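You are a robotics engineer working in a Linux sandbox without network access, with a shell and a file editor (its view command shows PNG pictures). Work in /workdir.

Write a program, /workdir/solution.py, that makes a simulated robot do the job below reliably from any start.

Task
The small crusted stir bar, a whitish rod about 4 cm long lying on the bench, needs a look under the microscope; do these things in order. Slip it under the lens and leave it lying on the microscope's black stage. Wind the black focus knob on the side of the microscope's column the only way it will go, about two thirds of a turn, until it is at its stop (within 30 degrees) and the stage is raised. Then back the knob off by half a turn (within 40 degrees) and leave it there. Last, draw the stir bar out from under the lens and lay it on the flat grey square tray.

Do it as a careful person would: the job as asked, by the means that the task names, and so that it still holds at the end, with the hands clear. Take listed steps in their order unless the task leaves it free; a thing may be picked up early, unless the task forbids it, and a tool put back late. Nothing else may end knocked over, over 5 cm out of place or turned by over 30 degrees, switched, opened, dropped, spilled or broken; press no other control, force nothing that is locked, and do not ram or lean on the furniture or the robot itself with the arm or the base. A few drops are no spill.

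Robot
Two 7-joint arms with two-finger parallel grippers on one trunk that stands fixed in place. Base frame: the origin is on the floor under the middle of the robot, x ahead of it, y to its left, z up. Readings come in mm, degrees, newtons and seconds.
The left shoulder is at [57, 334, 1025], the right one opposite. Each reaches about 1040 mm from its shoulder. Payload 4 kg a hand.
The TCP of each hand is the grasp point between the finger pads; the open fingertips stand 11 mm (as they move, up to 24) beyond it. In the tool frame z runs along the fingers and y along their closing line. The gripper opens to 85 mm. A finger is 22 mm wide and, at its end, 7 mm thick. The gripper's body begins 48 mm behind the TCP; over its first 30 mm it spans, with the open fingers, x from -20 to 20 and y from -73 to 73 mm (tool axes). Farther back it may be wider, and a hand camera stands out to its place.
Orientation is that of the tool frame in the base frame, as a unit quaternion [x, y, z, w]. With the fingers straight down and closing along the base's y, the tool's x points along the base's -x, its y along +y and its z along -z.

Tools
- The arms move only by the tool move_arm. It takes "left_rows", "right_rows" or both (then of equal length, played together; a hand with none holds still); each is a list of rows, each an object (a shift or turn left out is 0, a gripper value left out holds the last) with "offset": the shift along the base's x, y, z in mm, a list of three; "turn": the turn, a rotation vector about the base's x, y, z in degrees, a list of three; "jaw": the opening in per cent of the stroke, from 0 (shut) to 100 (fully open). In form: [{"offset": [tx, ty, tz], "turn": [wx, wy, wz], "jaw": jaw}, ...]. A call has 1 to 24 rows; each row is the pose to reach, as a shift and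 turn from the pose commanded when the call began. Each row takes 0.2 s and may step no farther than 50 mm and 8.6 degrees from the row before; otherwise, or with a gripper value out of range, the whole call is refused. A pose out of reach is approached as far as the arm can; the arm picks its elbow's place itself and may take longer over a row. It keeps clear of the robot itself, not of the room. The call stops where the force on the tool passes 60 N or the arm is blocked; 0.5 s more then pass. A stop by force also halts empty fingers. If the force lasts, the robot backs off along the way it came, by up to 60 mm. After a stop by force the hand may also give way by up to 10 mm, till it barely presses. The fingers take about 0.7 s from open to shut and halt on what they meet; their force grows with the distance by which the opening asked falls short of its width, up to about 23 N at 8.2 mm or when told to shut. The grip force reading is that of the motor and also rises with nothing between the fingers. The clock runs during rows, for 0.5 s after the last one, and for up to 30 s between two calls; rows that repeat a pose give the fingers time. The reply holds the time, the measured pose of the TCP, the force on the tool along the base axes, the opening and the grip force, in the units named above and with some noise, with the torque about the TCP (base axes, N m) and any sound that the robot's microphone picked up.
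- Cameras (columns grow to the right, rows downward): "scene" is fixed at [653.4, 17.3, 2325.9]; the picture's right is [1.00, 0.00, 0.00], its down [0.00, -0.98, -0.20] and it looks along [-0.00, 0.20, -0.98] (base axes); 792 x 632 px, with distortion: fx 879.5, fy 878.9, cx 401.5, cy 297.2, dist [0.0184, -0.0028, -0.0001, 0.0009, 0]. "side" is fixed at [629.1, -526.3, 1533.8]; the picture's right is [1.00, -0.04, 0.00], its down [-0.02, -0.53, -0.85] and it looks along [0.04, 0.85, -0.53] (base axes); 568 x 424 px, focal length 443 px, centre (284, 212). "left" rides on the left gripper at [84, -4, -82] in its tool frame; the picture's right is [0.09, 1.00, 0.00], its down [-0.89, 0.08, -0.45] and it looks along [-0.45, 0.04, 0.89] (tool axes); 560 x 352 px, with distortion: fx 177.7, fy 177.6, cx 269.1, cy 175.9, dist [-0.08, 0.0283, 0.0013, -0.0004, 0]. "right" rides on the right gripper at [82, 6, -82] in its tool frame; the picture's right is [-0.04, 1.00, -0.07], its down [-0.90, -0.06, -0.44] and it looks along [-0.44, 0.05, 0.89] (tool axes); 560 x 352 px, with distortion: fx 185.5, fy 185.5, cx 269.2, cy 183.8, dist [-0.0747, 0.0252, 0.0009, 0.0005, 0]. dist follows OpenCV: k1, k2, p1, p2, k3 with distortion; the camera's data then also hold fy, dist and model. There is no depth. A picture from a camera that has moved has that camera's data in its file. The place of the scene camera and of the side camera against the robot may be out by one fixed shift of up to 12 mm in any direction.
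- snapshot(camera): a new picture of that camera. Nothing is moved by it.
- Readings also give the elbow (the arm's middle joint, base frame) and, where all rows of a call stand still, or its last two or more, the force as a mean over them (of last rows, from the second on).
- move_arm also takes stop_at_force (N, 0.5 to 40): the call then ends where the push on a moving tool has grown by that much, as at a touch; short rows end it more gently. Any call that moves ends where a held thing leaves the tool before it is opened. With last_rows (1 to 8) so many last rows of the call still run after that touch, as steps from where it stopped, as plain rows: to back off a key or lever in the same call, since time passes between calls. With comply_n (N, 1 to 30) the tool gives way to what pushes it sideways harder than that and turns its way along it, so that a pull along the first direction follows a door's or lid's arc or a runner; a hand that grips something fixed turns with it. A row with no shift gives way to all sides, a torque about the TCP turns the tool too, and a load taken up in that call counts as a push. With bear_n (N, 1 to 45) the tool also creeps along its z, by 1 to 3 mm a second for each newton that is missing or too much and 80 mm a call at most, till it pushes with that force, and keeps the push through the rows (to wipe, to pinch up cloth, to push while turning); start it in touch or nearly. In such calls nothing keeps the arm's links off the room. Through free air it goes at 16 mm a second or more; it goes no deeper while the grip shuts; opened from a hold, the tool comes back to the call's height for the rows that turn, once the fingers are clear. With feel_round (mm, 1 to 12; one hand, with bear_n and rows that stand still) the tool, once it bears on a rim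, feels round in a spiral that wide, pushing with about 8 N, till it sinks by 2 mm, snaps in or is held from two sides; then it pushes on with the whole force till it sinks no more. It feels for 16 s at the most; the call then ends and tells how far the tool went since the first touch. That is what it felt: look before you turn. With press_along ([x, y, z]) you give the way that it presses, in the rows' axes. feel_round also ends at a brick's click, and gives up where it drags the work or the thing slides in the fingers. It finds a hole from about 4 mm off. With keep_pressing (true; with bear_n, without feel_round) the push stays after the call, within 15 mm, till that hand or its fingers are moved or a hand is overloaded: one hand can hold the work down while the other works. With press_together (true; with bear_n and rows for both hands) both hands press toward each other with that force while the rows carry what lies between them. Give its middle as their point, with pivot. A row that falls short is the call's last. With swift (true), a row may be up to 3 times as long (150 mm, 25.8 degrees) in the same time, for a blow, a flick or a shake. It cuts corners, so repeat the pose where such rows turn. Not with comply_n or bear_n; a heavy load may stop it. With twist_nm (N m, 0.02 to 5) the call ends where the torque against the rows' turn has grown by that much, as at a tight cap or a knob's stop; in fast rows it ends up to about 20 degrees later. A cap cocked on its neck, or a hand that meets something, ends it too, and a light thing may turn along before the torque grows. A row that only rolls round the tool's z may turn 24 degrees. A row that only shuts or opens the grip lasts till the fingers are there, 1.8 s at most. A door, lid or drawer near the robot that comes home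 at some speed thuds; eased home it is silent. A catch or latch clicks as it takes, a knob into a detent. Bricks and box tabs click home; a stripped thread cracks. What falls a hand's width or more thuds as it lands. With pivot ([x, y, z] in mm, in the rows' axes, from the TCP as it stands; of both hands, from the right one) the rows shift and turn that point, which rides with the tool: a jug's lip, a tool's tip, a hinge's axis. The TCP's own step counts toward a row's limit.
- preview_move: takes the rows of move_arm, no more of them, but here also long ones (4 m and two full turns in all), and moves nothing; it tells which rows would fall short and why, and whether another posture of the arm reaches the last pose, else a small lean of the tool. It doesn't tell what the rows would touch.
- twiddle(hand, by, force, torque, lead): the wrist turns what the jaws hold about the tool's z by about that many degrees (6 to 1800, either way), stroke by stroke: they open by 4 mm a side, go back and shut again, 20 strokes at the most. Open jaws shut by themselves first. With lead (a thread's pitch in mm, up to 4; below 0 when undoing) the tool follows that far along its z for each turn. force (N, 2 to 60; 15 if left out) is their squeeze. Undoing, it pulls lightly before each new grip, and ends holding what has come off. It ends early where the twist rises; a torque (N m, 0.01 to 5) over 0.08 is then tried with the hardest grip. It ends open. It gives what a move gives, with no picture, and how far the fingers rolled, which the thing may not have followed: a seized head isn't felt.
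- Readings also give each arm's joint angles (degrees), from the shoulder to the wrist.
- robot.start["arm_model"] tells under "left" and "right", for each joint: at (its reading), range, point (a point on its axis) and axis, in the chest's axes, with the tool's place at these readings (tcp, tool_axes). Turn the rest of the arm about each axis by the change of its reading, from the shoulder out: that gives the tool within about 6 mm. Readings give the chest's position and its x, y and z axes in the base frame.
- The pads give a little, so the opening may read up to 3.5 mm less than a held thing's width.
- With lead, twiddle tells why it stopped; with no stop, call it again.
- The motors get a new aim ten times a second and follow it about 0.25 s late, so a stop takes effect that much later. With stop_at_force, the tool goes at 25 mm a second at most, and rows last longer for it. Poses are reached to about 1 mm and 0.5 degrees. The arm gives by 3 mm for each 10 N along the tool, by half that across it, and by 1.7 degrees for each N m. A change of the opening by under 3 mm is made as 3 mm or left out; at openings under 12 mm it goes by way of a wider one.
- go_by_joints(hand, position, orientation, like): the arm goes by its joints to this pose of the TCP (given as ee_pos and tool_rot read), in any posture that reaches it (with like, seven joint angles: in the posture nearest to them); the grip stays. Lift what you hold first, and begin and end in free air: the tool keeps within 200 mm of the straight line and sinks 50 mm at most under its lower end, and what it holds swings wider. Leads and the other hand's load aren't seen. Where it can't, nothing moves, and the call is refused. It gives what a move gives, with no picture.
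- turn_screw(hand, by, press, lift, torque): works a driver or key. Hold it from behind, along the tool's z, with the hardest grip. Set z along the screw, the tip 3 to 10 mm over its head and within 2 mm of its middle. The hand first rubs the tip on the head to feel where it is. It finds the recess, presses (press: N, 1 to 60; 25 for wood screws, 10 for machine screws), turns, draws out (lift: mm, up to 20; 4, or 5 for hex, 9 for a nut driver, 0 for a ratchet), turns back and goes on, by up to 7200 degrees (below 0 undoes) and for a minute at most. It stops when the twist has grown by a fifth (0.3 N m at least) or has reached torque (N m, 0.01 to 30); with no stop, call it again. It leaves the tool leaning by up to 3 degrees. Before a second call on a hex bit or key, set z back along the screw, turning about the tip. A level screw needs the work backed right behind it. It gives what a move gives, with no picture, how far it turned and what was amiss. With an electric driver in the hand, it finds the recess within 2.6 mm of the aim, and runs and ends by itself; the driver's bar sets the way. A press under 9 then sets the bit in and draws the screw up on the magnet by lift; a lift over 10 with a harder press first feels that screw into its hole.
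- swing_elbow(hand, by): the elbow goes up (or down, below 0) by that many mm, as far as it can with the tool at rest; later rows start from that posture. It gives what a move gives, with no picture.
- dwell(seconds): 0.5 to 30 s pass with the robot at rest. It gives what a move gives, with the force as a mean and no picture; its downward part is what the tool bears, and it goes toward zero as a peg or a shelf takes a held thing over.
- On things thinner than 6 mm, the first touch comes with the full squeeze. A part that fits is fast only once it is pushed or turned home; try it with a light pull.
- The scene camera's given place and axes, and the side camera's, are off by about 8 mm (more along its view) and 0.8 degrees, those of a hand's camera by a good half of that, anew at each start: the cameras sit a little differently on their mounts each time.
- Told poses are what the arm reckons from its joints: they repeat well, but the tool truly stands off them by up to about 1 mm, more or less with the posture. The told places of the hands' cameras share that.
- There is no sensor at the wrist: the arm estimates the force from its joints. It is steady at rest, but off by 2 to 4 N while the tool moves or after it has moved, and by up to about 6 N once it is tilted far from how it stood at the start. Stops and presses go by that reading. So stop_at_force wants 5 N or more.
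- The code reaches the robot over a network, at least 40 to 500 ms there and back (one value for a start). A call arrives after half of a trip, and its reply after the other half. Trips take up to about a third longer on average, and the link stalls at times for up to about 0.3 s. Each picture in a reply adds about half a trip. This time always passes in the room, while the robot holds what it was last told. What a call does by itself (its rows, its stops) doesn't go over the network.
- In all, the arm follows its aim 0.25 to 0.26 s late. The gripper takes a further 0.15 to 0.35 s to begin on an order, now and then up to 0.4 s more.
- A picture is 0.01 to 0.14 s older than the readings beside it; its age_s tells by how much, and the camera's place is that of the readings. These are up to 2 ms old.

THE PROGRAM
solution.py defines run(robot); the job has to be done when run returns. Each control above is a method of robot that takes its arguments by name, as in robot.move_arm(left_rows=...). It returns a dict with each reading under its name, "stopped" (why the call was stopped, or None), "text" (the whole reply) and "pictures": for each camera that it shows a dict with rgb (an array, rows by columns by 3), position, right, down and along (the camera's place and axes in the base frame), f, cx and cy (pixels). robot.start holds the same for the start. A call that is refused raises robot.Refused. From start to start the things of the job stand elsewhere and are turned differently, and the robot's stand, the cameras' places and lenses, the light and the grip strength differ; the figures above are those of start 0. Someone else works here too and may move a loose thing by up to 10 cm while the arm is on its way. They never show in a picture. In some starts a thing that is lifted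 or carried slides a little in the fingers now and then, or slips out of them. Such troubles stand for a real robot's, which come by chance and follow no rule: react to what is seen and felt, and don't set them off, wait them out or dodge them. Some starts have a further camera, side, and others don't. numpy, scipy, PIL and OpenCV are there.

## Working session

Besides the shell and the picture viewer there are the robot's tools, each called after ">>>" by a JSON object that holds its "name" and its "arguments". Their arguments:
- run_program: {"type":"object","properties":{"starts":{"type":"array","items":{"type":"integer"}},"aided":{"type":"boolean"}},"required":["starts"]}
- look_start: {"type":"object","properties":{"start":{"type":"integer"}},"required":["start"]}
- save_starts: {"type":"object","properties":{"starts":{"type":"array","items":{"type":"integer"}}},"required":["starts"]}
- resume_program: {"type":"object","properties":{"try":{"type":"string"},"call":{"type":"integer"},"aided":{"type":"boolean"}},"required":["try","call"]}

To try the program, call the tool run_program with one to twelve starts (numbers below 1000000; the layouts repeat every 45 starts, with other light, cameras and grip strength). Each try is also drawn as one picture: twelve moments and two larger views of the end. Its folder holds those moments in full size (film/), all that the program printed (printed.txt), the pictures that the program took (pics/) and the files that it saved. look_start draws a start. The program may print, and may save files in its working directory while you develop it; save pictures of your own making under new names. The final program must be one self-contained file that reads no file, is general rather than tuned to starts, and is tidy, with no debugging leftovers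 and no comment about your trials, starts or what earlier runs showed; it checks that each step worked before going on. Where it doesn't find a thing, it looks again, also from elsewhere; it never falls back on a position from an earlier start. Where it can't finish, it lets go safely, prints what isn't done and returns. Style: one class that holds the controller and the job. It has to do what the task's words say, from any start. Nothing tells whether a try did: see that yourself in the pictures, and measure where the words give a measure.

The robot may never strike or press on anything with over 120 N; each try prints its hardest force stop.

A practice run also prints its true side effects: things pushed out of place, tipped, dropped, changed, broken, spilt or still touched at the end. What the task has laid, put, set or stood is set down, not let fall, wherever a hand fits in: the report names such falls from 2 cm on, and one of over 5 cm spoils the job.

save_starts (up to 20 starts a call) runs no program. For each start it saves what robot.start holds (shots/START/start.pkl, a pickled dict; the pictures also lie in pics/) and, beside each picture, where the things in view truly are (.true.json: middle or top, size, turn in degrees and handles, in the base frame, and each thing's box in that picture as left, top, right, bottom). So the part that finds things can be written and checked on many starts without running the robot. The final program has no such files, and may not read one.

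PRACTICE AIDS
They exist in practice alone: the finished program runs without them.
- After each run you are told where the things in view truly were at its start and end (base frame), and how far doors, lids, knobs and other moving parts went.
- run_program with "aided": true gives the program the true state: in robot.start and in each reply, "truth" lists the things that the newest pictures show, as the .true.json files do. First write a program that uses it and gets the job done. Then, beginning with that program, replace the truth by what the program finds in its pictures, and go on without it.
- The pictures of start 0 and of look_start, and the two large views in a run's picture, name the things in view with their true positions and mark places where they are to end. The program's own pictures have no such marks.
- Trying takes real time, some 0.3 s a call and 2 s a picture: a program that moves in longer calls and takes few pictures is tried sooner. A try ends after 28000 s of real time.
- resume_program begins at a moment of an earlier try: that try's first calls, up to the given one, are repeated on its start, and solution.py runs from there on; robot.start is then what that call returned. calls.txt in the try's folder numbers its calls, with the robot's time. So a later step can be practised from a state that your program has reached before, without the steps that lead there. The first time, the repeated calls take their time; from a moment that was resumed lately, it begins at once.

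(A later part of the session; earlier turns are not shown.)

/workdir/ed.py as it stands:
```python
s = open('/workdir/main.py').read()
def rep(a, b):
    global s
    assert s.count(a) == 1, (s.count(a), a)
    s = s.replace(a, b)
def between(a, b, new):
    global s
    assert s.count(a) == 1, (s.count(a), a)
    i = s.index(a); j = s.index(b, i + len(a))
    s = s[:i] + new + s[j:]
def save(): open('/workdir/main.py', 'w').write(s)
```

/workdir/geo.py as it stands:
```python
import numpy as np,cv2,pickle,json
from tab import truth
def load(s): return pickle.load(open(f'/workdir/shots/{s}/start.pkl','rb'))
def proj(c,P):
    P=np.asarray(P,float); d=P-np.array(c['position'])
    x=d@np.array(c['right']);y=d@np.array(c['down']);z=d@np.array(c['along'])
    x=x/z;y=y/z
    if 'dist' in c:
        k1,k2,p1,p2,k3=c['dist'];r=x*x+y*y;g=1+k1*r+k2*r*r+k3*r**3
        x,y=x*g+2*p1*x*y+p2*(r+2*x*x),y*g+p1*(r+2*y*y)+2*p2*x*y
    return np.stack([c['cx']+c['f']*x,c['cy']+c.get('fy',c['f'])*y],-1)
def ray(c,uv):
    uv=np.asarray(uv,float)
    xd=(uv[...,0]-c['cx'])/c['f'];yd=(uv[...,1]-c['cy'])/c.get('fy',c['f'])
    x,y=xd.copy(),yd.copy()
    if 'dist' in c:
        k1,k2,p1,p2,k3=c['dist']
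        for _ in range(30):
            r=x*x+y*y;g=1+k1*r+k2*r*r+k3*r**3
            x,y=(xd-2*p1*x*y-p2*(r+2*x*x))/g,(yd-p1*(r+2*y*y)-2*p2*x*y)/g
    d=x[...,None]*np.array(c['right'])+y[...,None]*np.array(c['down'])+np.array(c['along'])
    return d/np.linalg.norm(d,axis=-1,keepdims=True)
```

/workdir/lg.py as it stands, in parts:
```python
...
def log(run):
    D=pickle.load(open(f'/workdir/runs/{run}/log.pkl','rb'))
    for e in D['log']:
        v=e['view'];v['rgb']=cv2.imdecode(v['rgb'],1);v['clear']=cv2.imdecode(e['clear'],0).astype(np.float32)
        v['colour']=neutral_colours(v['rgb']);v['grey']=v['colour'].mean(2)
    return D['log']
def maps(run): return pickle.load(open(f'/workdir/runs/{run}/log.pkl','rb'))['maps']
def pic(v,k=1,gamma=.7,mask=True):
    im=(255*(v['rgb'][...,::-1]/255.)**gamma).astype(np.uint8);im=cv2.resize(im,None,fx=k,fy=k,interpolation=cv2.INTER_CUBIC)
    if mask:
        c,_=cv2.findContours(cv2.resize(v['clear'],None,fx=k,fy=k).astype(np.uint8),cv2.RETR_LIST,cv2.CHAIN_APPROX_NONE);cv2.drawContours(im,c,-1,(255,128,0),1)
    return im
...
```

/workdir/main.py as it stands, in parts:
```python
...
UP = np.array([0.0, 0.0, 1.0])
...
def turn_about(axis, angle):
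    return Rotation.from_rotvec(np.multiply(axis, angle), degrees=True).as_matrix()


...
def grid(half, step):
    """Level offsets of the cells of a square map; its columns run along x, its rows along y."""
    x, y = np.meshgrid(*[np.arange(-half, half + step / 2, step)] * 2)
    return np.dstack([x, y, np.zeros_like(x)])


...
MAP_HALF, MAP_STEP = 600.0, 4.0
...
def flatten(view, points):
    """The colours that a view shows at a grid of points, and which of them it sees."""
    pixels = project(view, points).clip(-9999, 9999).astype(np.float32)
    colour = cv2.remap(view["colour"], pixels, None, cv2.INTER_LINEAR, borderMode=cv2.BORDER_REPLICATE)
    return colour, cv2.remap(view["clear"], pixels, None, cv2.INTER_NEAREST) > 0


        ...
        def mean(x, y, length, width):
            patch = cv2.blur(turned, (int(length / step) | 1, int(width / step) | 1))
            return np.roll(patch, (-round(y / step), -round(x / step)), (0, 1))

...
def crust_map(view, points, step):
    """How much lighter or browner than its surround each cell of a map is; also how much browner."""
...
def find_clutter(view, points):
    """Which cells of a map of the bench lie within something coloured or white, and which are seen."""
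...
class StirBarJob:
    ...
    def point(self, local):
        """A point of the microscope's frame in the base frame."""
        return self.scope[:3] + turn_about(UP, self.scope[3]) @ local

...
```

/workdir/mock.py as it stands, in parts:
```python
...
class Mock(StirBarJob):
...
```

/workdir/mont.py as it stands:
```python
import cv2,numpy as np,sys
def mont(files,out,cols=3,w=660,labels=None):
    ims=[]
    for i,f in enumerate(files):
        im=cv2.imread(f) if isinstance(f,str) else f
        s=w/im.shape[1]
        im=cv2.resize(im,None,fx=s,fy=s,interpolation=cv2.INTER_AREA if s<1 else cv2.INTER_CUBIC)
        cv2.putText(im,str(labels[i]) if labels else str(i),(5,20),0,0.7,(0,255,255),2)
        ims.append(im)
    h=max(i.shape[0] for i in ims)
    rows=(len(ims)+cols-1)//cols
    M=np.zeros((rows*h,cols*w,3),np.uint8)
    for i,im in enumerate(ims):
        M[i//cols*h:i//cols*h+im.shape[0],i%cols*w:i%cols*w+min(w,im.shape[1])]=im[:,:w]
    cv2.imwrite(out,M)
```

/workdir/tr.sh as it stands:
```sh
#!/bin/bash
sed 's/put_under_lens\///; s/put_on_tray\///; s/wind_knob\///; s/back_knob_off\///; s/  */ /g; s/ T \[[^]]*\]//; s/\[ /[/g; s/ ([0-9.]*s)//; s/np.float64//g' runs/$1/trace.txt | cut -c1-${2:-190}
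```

```bash
cd /workdir && ./tr.sh 010_start96 220 | sed -n '/back the knob/,$p' | grep -v "park/" | sed 's/ F \[[^]]*\]//; s/ ez [0-9]*//; s/ q \[[^]]*\]//' | grep -E "##|find_|stopped.*left the|heard|choose|look .*(tray|pick|lay)|carry" | cut -c1-150 | head -70
```

```text
## Done: back the knob off by half a turn
 find_trays [(1.0, [449.0, -456.0, 846.0], 55), (0.75, [80.0, -531.0, 846.0], 5), (0.67, [62.0, -537.0, 846.0], 85)]
 choose_heading -57.69249620692398
 328.6 r find_bar/inspect_stage/travel/go [356.5 -495.9 1154.8] w 62.8 dq 0 
 330.9 r find_bar/inspect_stage/travel/go [397.4 -293.5 1154.9] w 62.8 dq 1 
 333.8 r find_bar/inspect_stage/travel/go [606.9 -182.7 1167. ] w 62.8 dq 0 
 336.8 r find_bar/inspect_stage/travel/go [741.3 -303.4 1141.4] w 62.8 dq 2 
 339.7 r find_bar/inspect_stage/travel/go [638.9 -514.5 1018.7] w 62.8 dq 1 
 341.1 r find_bar/inspect_stage/set_jaws [639.1 -514.3 1018.7] w 85.0 
 look 44 right find_bar/inspect_stage/check_microscope
 look 45 right find_bar/inspect_stage
 find_bars [(1.11, [709.2, -625.4, 976.4], 122)]
 choose_grip (302.44985238012083, (False, 28.0))
 look 46 right pick
 find_bars [(1.15, [708.6, -624.2, 976.4], 123)]
 choose_heading -67.94680062779126
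 364.8 r carry/travel/go [441.5 -436.7 982.8] w 8.6 dq 0 
 look 47 right see_tray
 find_trays [(0.77, [182.0, -930.0, 846.0], 0), (0.72, [212.0, -969.0, 846.0], 5), (0.7, [731.0, -756.0, 846.0], 45)]
## Trying again: the tray isn't where it was.
 choose_heading -133.50725063163716
 368.6 r carry/travel/go [432.3 -632.3 979.2] w 0.0 dq 7 stopped (right hand): the held thing left the tool; the commanded pose is now the measured on
## Trying again: the stir bar slipped out of the fingers.
 371.8 r find_bar/inspect/travel/go [685. -479.8 1136.8] w 0.0 dq 3 
 375.0 r find_bar/inspect/travel/go [617.1 -285.1 1196.5] w 0.0 dq 2 
 378.2 r find_bar/inspect/travel/go [399.2 -357.3 1155. ] w 0.0 dq 0 
 381.1 r find_bar/inspect/travel/go [270.5 -597.3 1154.8] w 0.0 dq 1 
 383.9 r find_bar/inspect/travel/go [336.1 -624.5 1042. ] w 0.0 dq 3 
 385.5 r find_bar/inspect/set_jaws [335.9 -624.5 1042.5] w 85.0 
 look 48 right find_bar/inspect
 find_bars [(1.17, [443.5, -635.4, 846.4], 101)]
 389.5 r find_bar/inspect/travel/go [415.7 -542.8 1042.6] w 85.0 dq 5 
 look 49 right find_bar/inspect
 find_bars [(1.18, [443.3, -636.6, 846.4], 101)]
 look 50 scene find_bar/inspect
 choose_grip (281.4895653176643, (False, 75))
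 look 51 right pick
 find_bars [(1.19, [442.9, -634.9, 846.4], 101)]
 choose_heading -113.50725063163716
 414.4 r carry/travel/go [342.3 -806.4 988.7] w 0.0 dq 21 stopped (right hand): the held thing left the tool; the commanded pose is now the measured o
## Trying again: the stir bar slipped out of the fingers.
 418.3 r find_bar/inspect/travel/go [254.5 -765.6 1042.6] w 0.0 dq 2 
 420.1 r find_bar/inspect/set_jaws [254.3 -765.6 1042.6] w 85.0 
 look 52 right find_bar/inspect
 find_bars [(1.17, [357.6, -789.0, 846.4], 87)]
 423.8 r find_bar/inspect/travel/go [360.6 -692.2 1042.4] w 85.0 dq 7 
 look 53 right find_bar/inspect
 find_bars [(1.19, [356.3, -789.8, 846.4], 87)]
 look 54 scene find_bar/inspect
 choose_grip (266.7871484799118, (False, 60))
 look 55 right pick
 find_bars []
## Trying again: the stir bar isn't where it was.
 438.9 r find_bar/inspect/travel/withdraw/move [357.5 -783. 984. ] w 23.8 
 443.9 r find_bar/inspect/travel/go [267.1 -751.7 1042.3] w 23.8 dq 4 
 445.7 r find_bar/inspect/set_jaws [267.2 -751.8 1042.4] w 85.0 
 look 56 right find_bar/inspect
 find_bars [(1.18, [336.5, -736.0, 846.4], 87)]
 449.6 r find_bar/inspect/travel/go [337.4 -639. 1042.3] w 85.0 dq 1 
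 look 57 right find_bar/inspect
 find_bars [(1.18, [335.8, -737.2, 846.4], 88)]
 look 58 scene find_bar/inspect
 choose_grip (267.60363950307897, (False, 75))
 look 59 right pick
 find_bars [(1.17, [336.4, -735.8, 846.4], 88)]
 472.2 r pick/withdraw/move [336.2 -734.4 976.5] w 0.0 stopped in row 15 (right hand): the held thing left the tool; the commanded pose is now the mea
## Trying again: the stir bar slipped out of the fingers.
 473.0 r find_bar/inspect/travel/withdraw/move [336.7 -734.7 983.8] w 0.0 
 477.2 r find_bar/inspect/travel/go [245.8 -699.5 1042.3] w 0.0 dq 1 
 479.0 r find_bar/inspect/set_jaws [245.8 -699.6 1042.2] w 85.0 
```

```bash
cd /workdir && ./tr.sh 010_start97 220 | sed -n '/back the knob/,$p' | grep -E "##|find_bars|choose|look .*(stage$|pick|lay)|map_clutter \(" | cut -c1-150 | head -16;  ./tr.sh 010_start97 220 | grep -A1 -E "look [0-9]* right (lay|find_bar/inspect_stage$)" | grep -v '^--' | paste - - | cut -c1-150 | head -8; ./tr.sh 010_start97 220 | grep "map_clutter (" | cut -c1-100; for r in 123 90; do ./tr.sh 010_start$r 220 | grep -B8 "isn't where" | grep -E "find_bars|##"; done
```

```text
## Done: back the knob off by half a turn
 choose_heading -50.418097286547635
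 look 47 right find_bar/inspect_stage
 find_bars [(0.36, [797.2, -559.8, 986.3], 124)]
 find_bars [(0.62, [781.7, -350.0, 856.3], 160), (0.56, [821.4, -496.4, 856.3], -163)]
 find_bars [(0.9, [1209.7, -832.9, 856.3], 178), (0.82, [1223.5, -142.4, 856.3], 173), (0.58, [621.3, -483.1, 856.3], 113)]
 find_bars []
 find_bars [(0.43, [774.3, -347.0, 856.3], -178)]
 find_bars [(0.75, [1019.5, 78.5, 856.3], -160)]
 find_bars [(0.66, [961.7, -22.4, 856.3], 137), (0.65, [936.2, 1.6, 856.3], 134)]
 choose_heading -50.418097286547635
 look 56 right find_bar/inspect_stage
 find_bars []
 find_bars [(0.7, [784.0, -364.5, 856.3], 136), (0.58, [644.9, -410.2, 856.3], -155), (0.55, [767.5, -359.5, 856.3], -176)]
 find_bars [(0.36, [769.3, -376.9, 856.3], 113), (0.28, [911.1, -171.1, 856.3], 107)]
 find_bars [(0.26, [794.0, -108.7, 856.3], 91)]
 look 15 right lay	 find_bars [(1.17, [731.0, -500.2, 986.2], -160)]
 look 47 right find_bar/inspect_stage	 find_bars [(0.36, [797.2, -559.8, 986.3], 124)]
 look 56 right find_bar/inspect_stage	 find_bars []
 look 64 right find_bar/inspect_stage	 find_bars [(0.39, [796.9, -560.0, 986.3], 125)]
 look 76 right find_bar/inspect_stage	 find_bars [(0.41, [796.8, -560.4, 986.3], 125)]
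 look 88 right find_bar/inspect_stage	 find_bars [(0.34, [797.0, -559.2, 986.3], 124)]
 look 97 right find_bar/inspect_stage	 find_bars [(0.32, [797.5, -559.9, 986.3], 123)]
 look 105 right find_bar/inspect_stage	 find_bars [(0.3, [795.4, -558.1, 986.3], 127)]
 map_clutter (array([854. , -255.7, 852.2]), 54.398133167765316)
 map_clutter (array([731. , -493.2, 1044.2]), -179.49891737461292)
 map_clutter (array([733. , -494.3, 1041.6]), 177.91663055392542)
 map_clutter (array([730.9, -493.4, 1043.8]), -178.2793193048885)
 map_clutter (array([736.4, -496.5, 1036.7]), 178.3830882220508)
 find_bars []
## Trying again: the stir bar isn't where it was.
 find_bars [(0.9, [915.3, 176.5, 983.2], 164)]
 find_bars [(1.09, [960.5, 208.7, 983.2], 165), (0.42, [968.8, 150.6, 983.2], 102)]
## Trying again: the stir bar isn't where it was.
```

```bash
cd /workdir && python3 -c "
from lg import *
ims=[];lab=[]
for r in (97,90,109):
    L=log('010_start%d'%r)
    i=[i for i,e in enumerate(L) if e['tag'].endswith('inspect_stage')][0]
    v=L[i]['view'];c=L[i]['scope'][:3]+4*UP
    ims.append(pic(v,3,mask=False)[200:900,400:1250]);lab.append(r)
    col,seen=flatten(v,c+grid(85,.5));cr,br=crust_map(v,c+grid(85,.5),.5)
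    ims.append((col[::-1,:,::-1]*1.5*(.5+.5*seen[::-1,:,None])).clip(0,255).astype(np.uint8));ims.append(cv2.cvtColor((cr[::-1]*280).astype(np.uint8),cv2.COLOR_GRAY2BGR));lab+=['','']
mont(ims,'my/v.png',3,420,lab)
"
```

```text
(no output)
```

View /workdir/my/v.png

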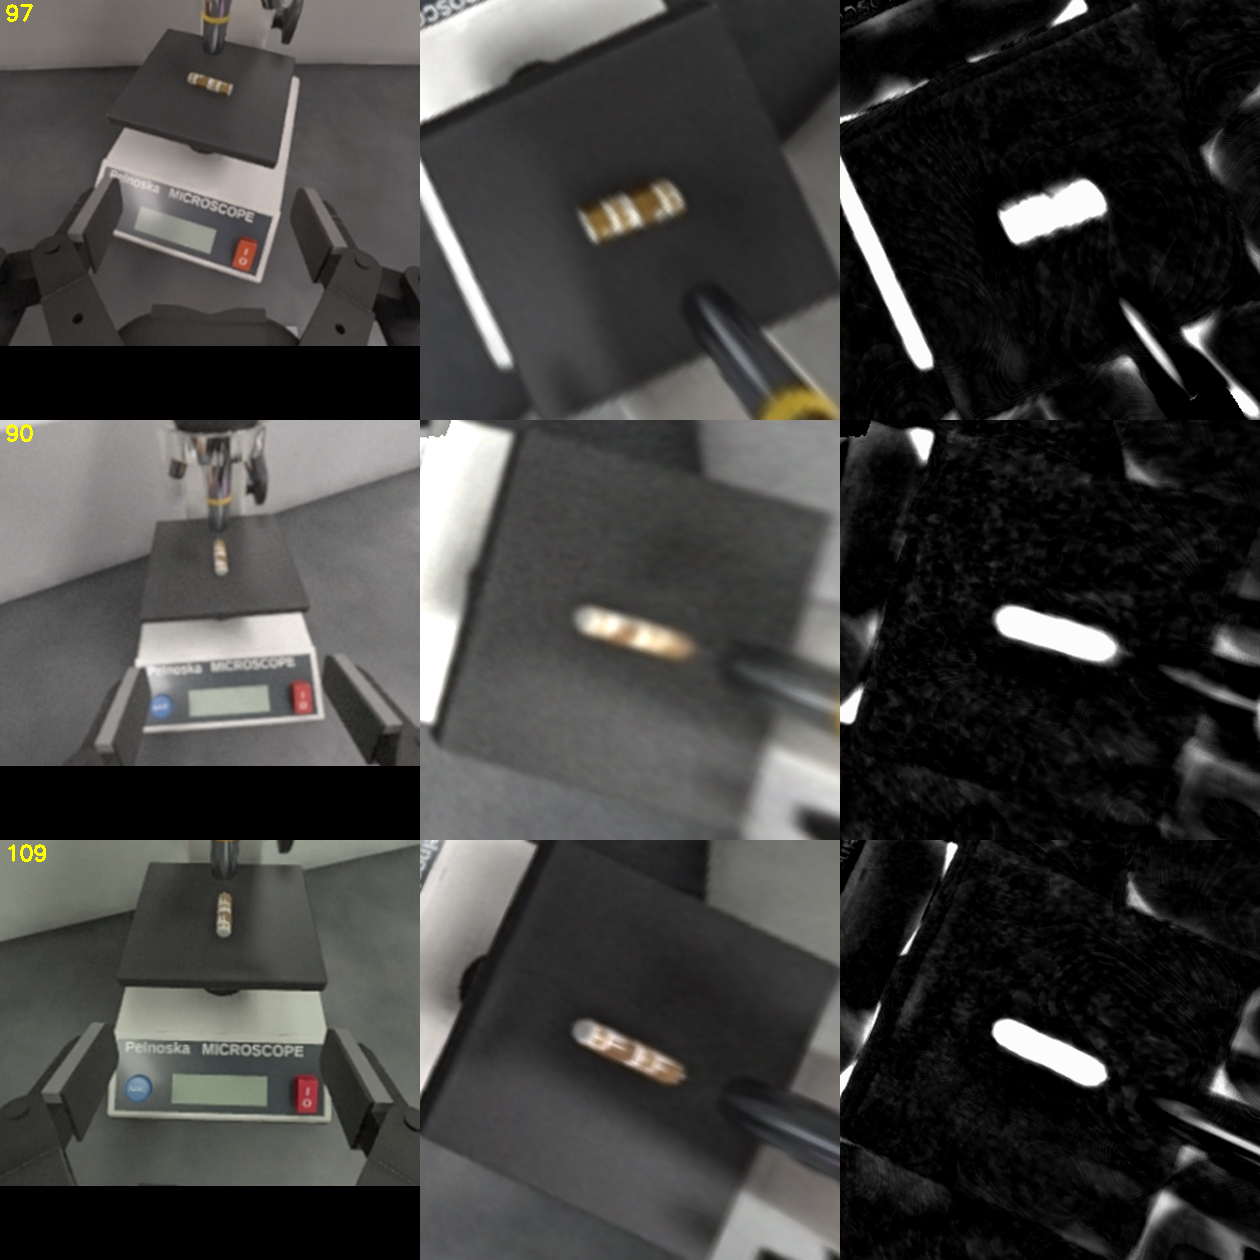

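```bash
cd /workdir && python3 -c "
from lg import *
ims=[];lab=[]
for r,c in ((109,[582,104,846]),(96,[448,-453,847]),(117,[618,-24,860])):
    L=log('010_start%d'%r)
    i=[i for i,e in enumerate(L) if e['tag'].endswith('see_tray')][0]
    v=L[i]['view']
    col,seen=flatten(v,np.array(c)+grid(200,1))
    ims.append((col[::-1,:,::-1]*1.5*(.4+.6*seen[::-1,:,None])).clip(0,255).astype(np.uint8));lab+=[r]
L=log('010_start115')
idx=[i for i,e in enumerate(L) if e['tag'].endswith('inspect')][:3]
m,h=maps('010_start115')[1]
for i in (idx[0],idx[2]):
    v=L[i]['view'];P=m+grid(MAP_HALF,MAP_STEP)
    col,seen=flatten(v,P);t,_=find_clutter(v,P);im=(col[:,:,::-1]*(.4+.6*seen[:,:,None])).clip(0,255).astype(np.uint8);im[t,1]=200
    ims.append(im[::-1]);lab.append(L[i]['cam'])
ims.append(cv2.applyColorMap((h[::-1].clip(0,200)*1.2+15*(h[::-1]>0)).astype(np.uint8),cv2.COLORMAP_JET));lab.append('heights')
mont(ims,'my/v.png',3,500,lab)
"
```

```text
(no output)
```

View /workdir/my/v.png

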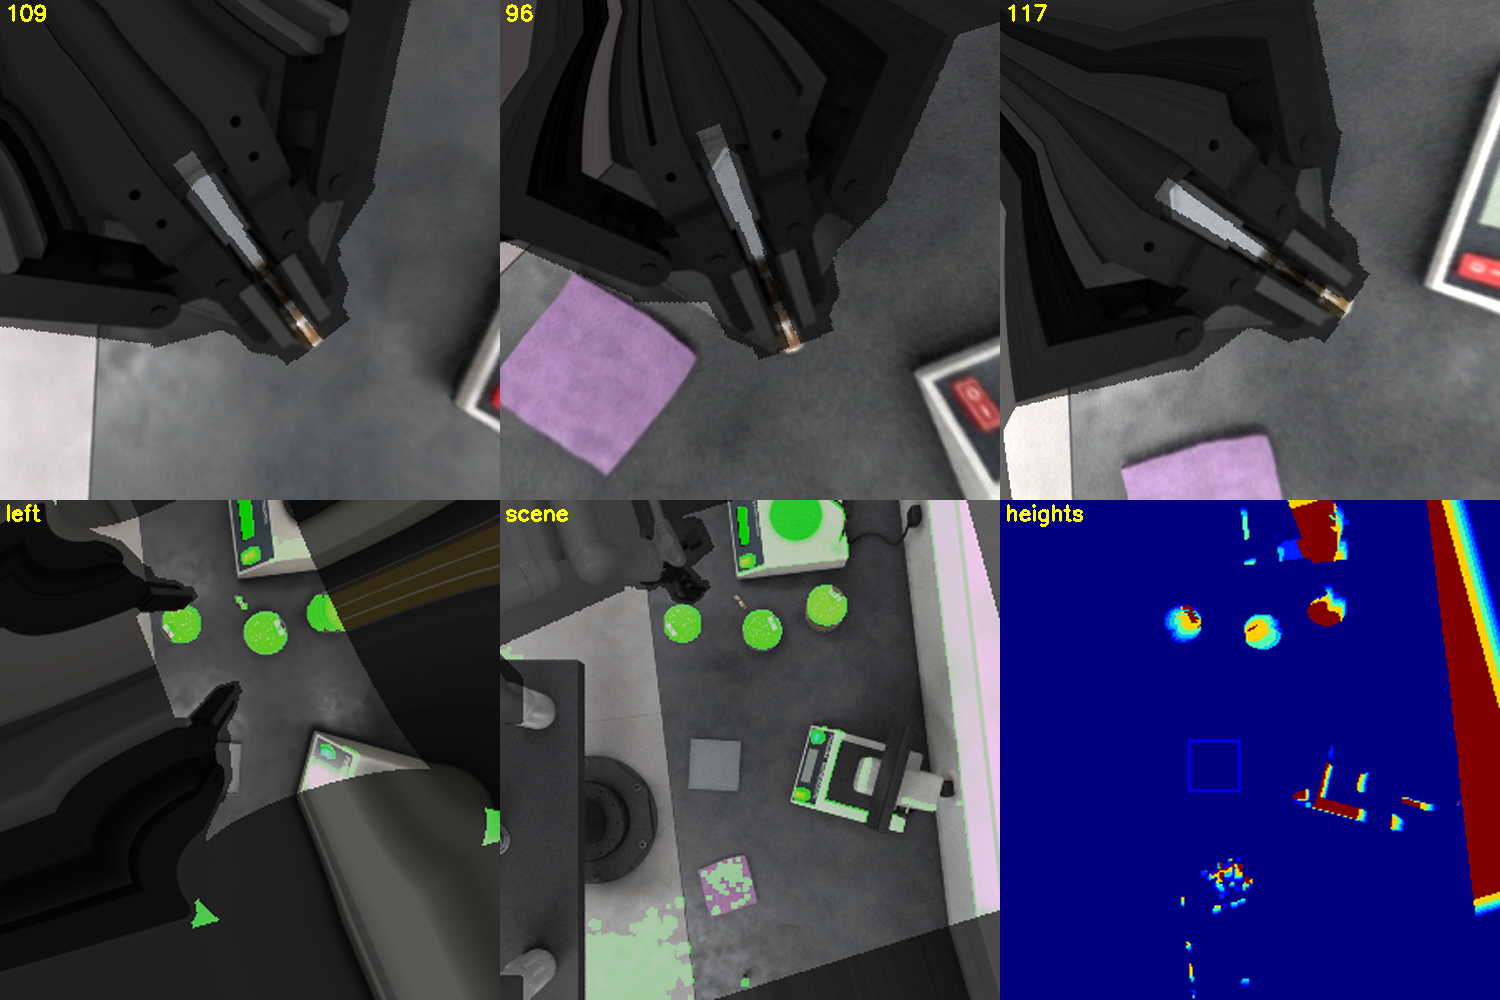

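```bash
cd /workdir && python3 - <<'EOF'
from ed import *
between("def find_clutter(", "def read_pointer", '''def find_clutter(view, points):
    """Which cells of a map are not bare bench, that is wide, smooth, dark and grey; and which are seen."""
    colour, seen = flatten(view, points)
    colour = cv2.GaussianBlur(colour, (0, 0), 0.7)
    level = np.log(colour.mean(2) + 10)
    level -= np.percentile(level[seen], 30) if seen.any() else 0.0
    smooth = cv2.morphologyEx(level, cv2.MORPH_GRADIENT, np.ones((3, 3))) < 0.24
    bare = seen & smooth & (np.ptp(colour, axis=2) < 0.18 * colour.max(2) + 6) & (level < 0.85)
    _, patches, stats, _ = cv2.connectedComponentsWithStats(bare.astype(np.uint8), connectivity=4)
    dark_cells = np.bincount(patches[bare & (level < 0.3)], minlength=len(stats))
    clutter = seen & (dark_cells[patches] < (130 / MAP_STEP) ** 2)
    return cv2.morphologyEx(clutter.astype(np.uint8), cv2.MORPH_OPEN, np.ones((3, 3))) > 0, seen


''')
save()
EOF
cat > t7.py <<'EOF'
from mock import *
from mont import mont
ims=[];ss=[int(a) for a in sys.argv[1:]]
for s in ss:
    j=Mock(s); j.scope=j.T; v=j.views['scene']
    P=j.point([0,-250,-130])+grid(800,4)@turn_about(UP,j.T[3]+22).T
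    col,seen=flatten(v,P);t,_=find_clutter(v,P);im=(col[:,:,::-1]*(.4+.8*seen[:,:,None])).clip(0,255).astype(np.uint8);im[t]=im[t]*.5+[0,110,0]
    ims.append(im[::-1][70:265].copy())
mont(ims,'my/v.png',4,480,ss)
EOF
python3 t7.py 0 3 6 8 13 16 19 22 25 27 29 31 33 36 38 40 44 47 50 53 55 57 58 59
```

```text
(no output)
```

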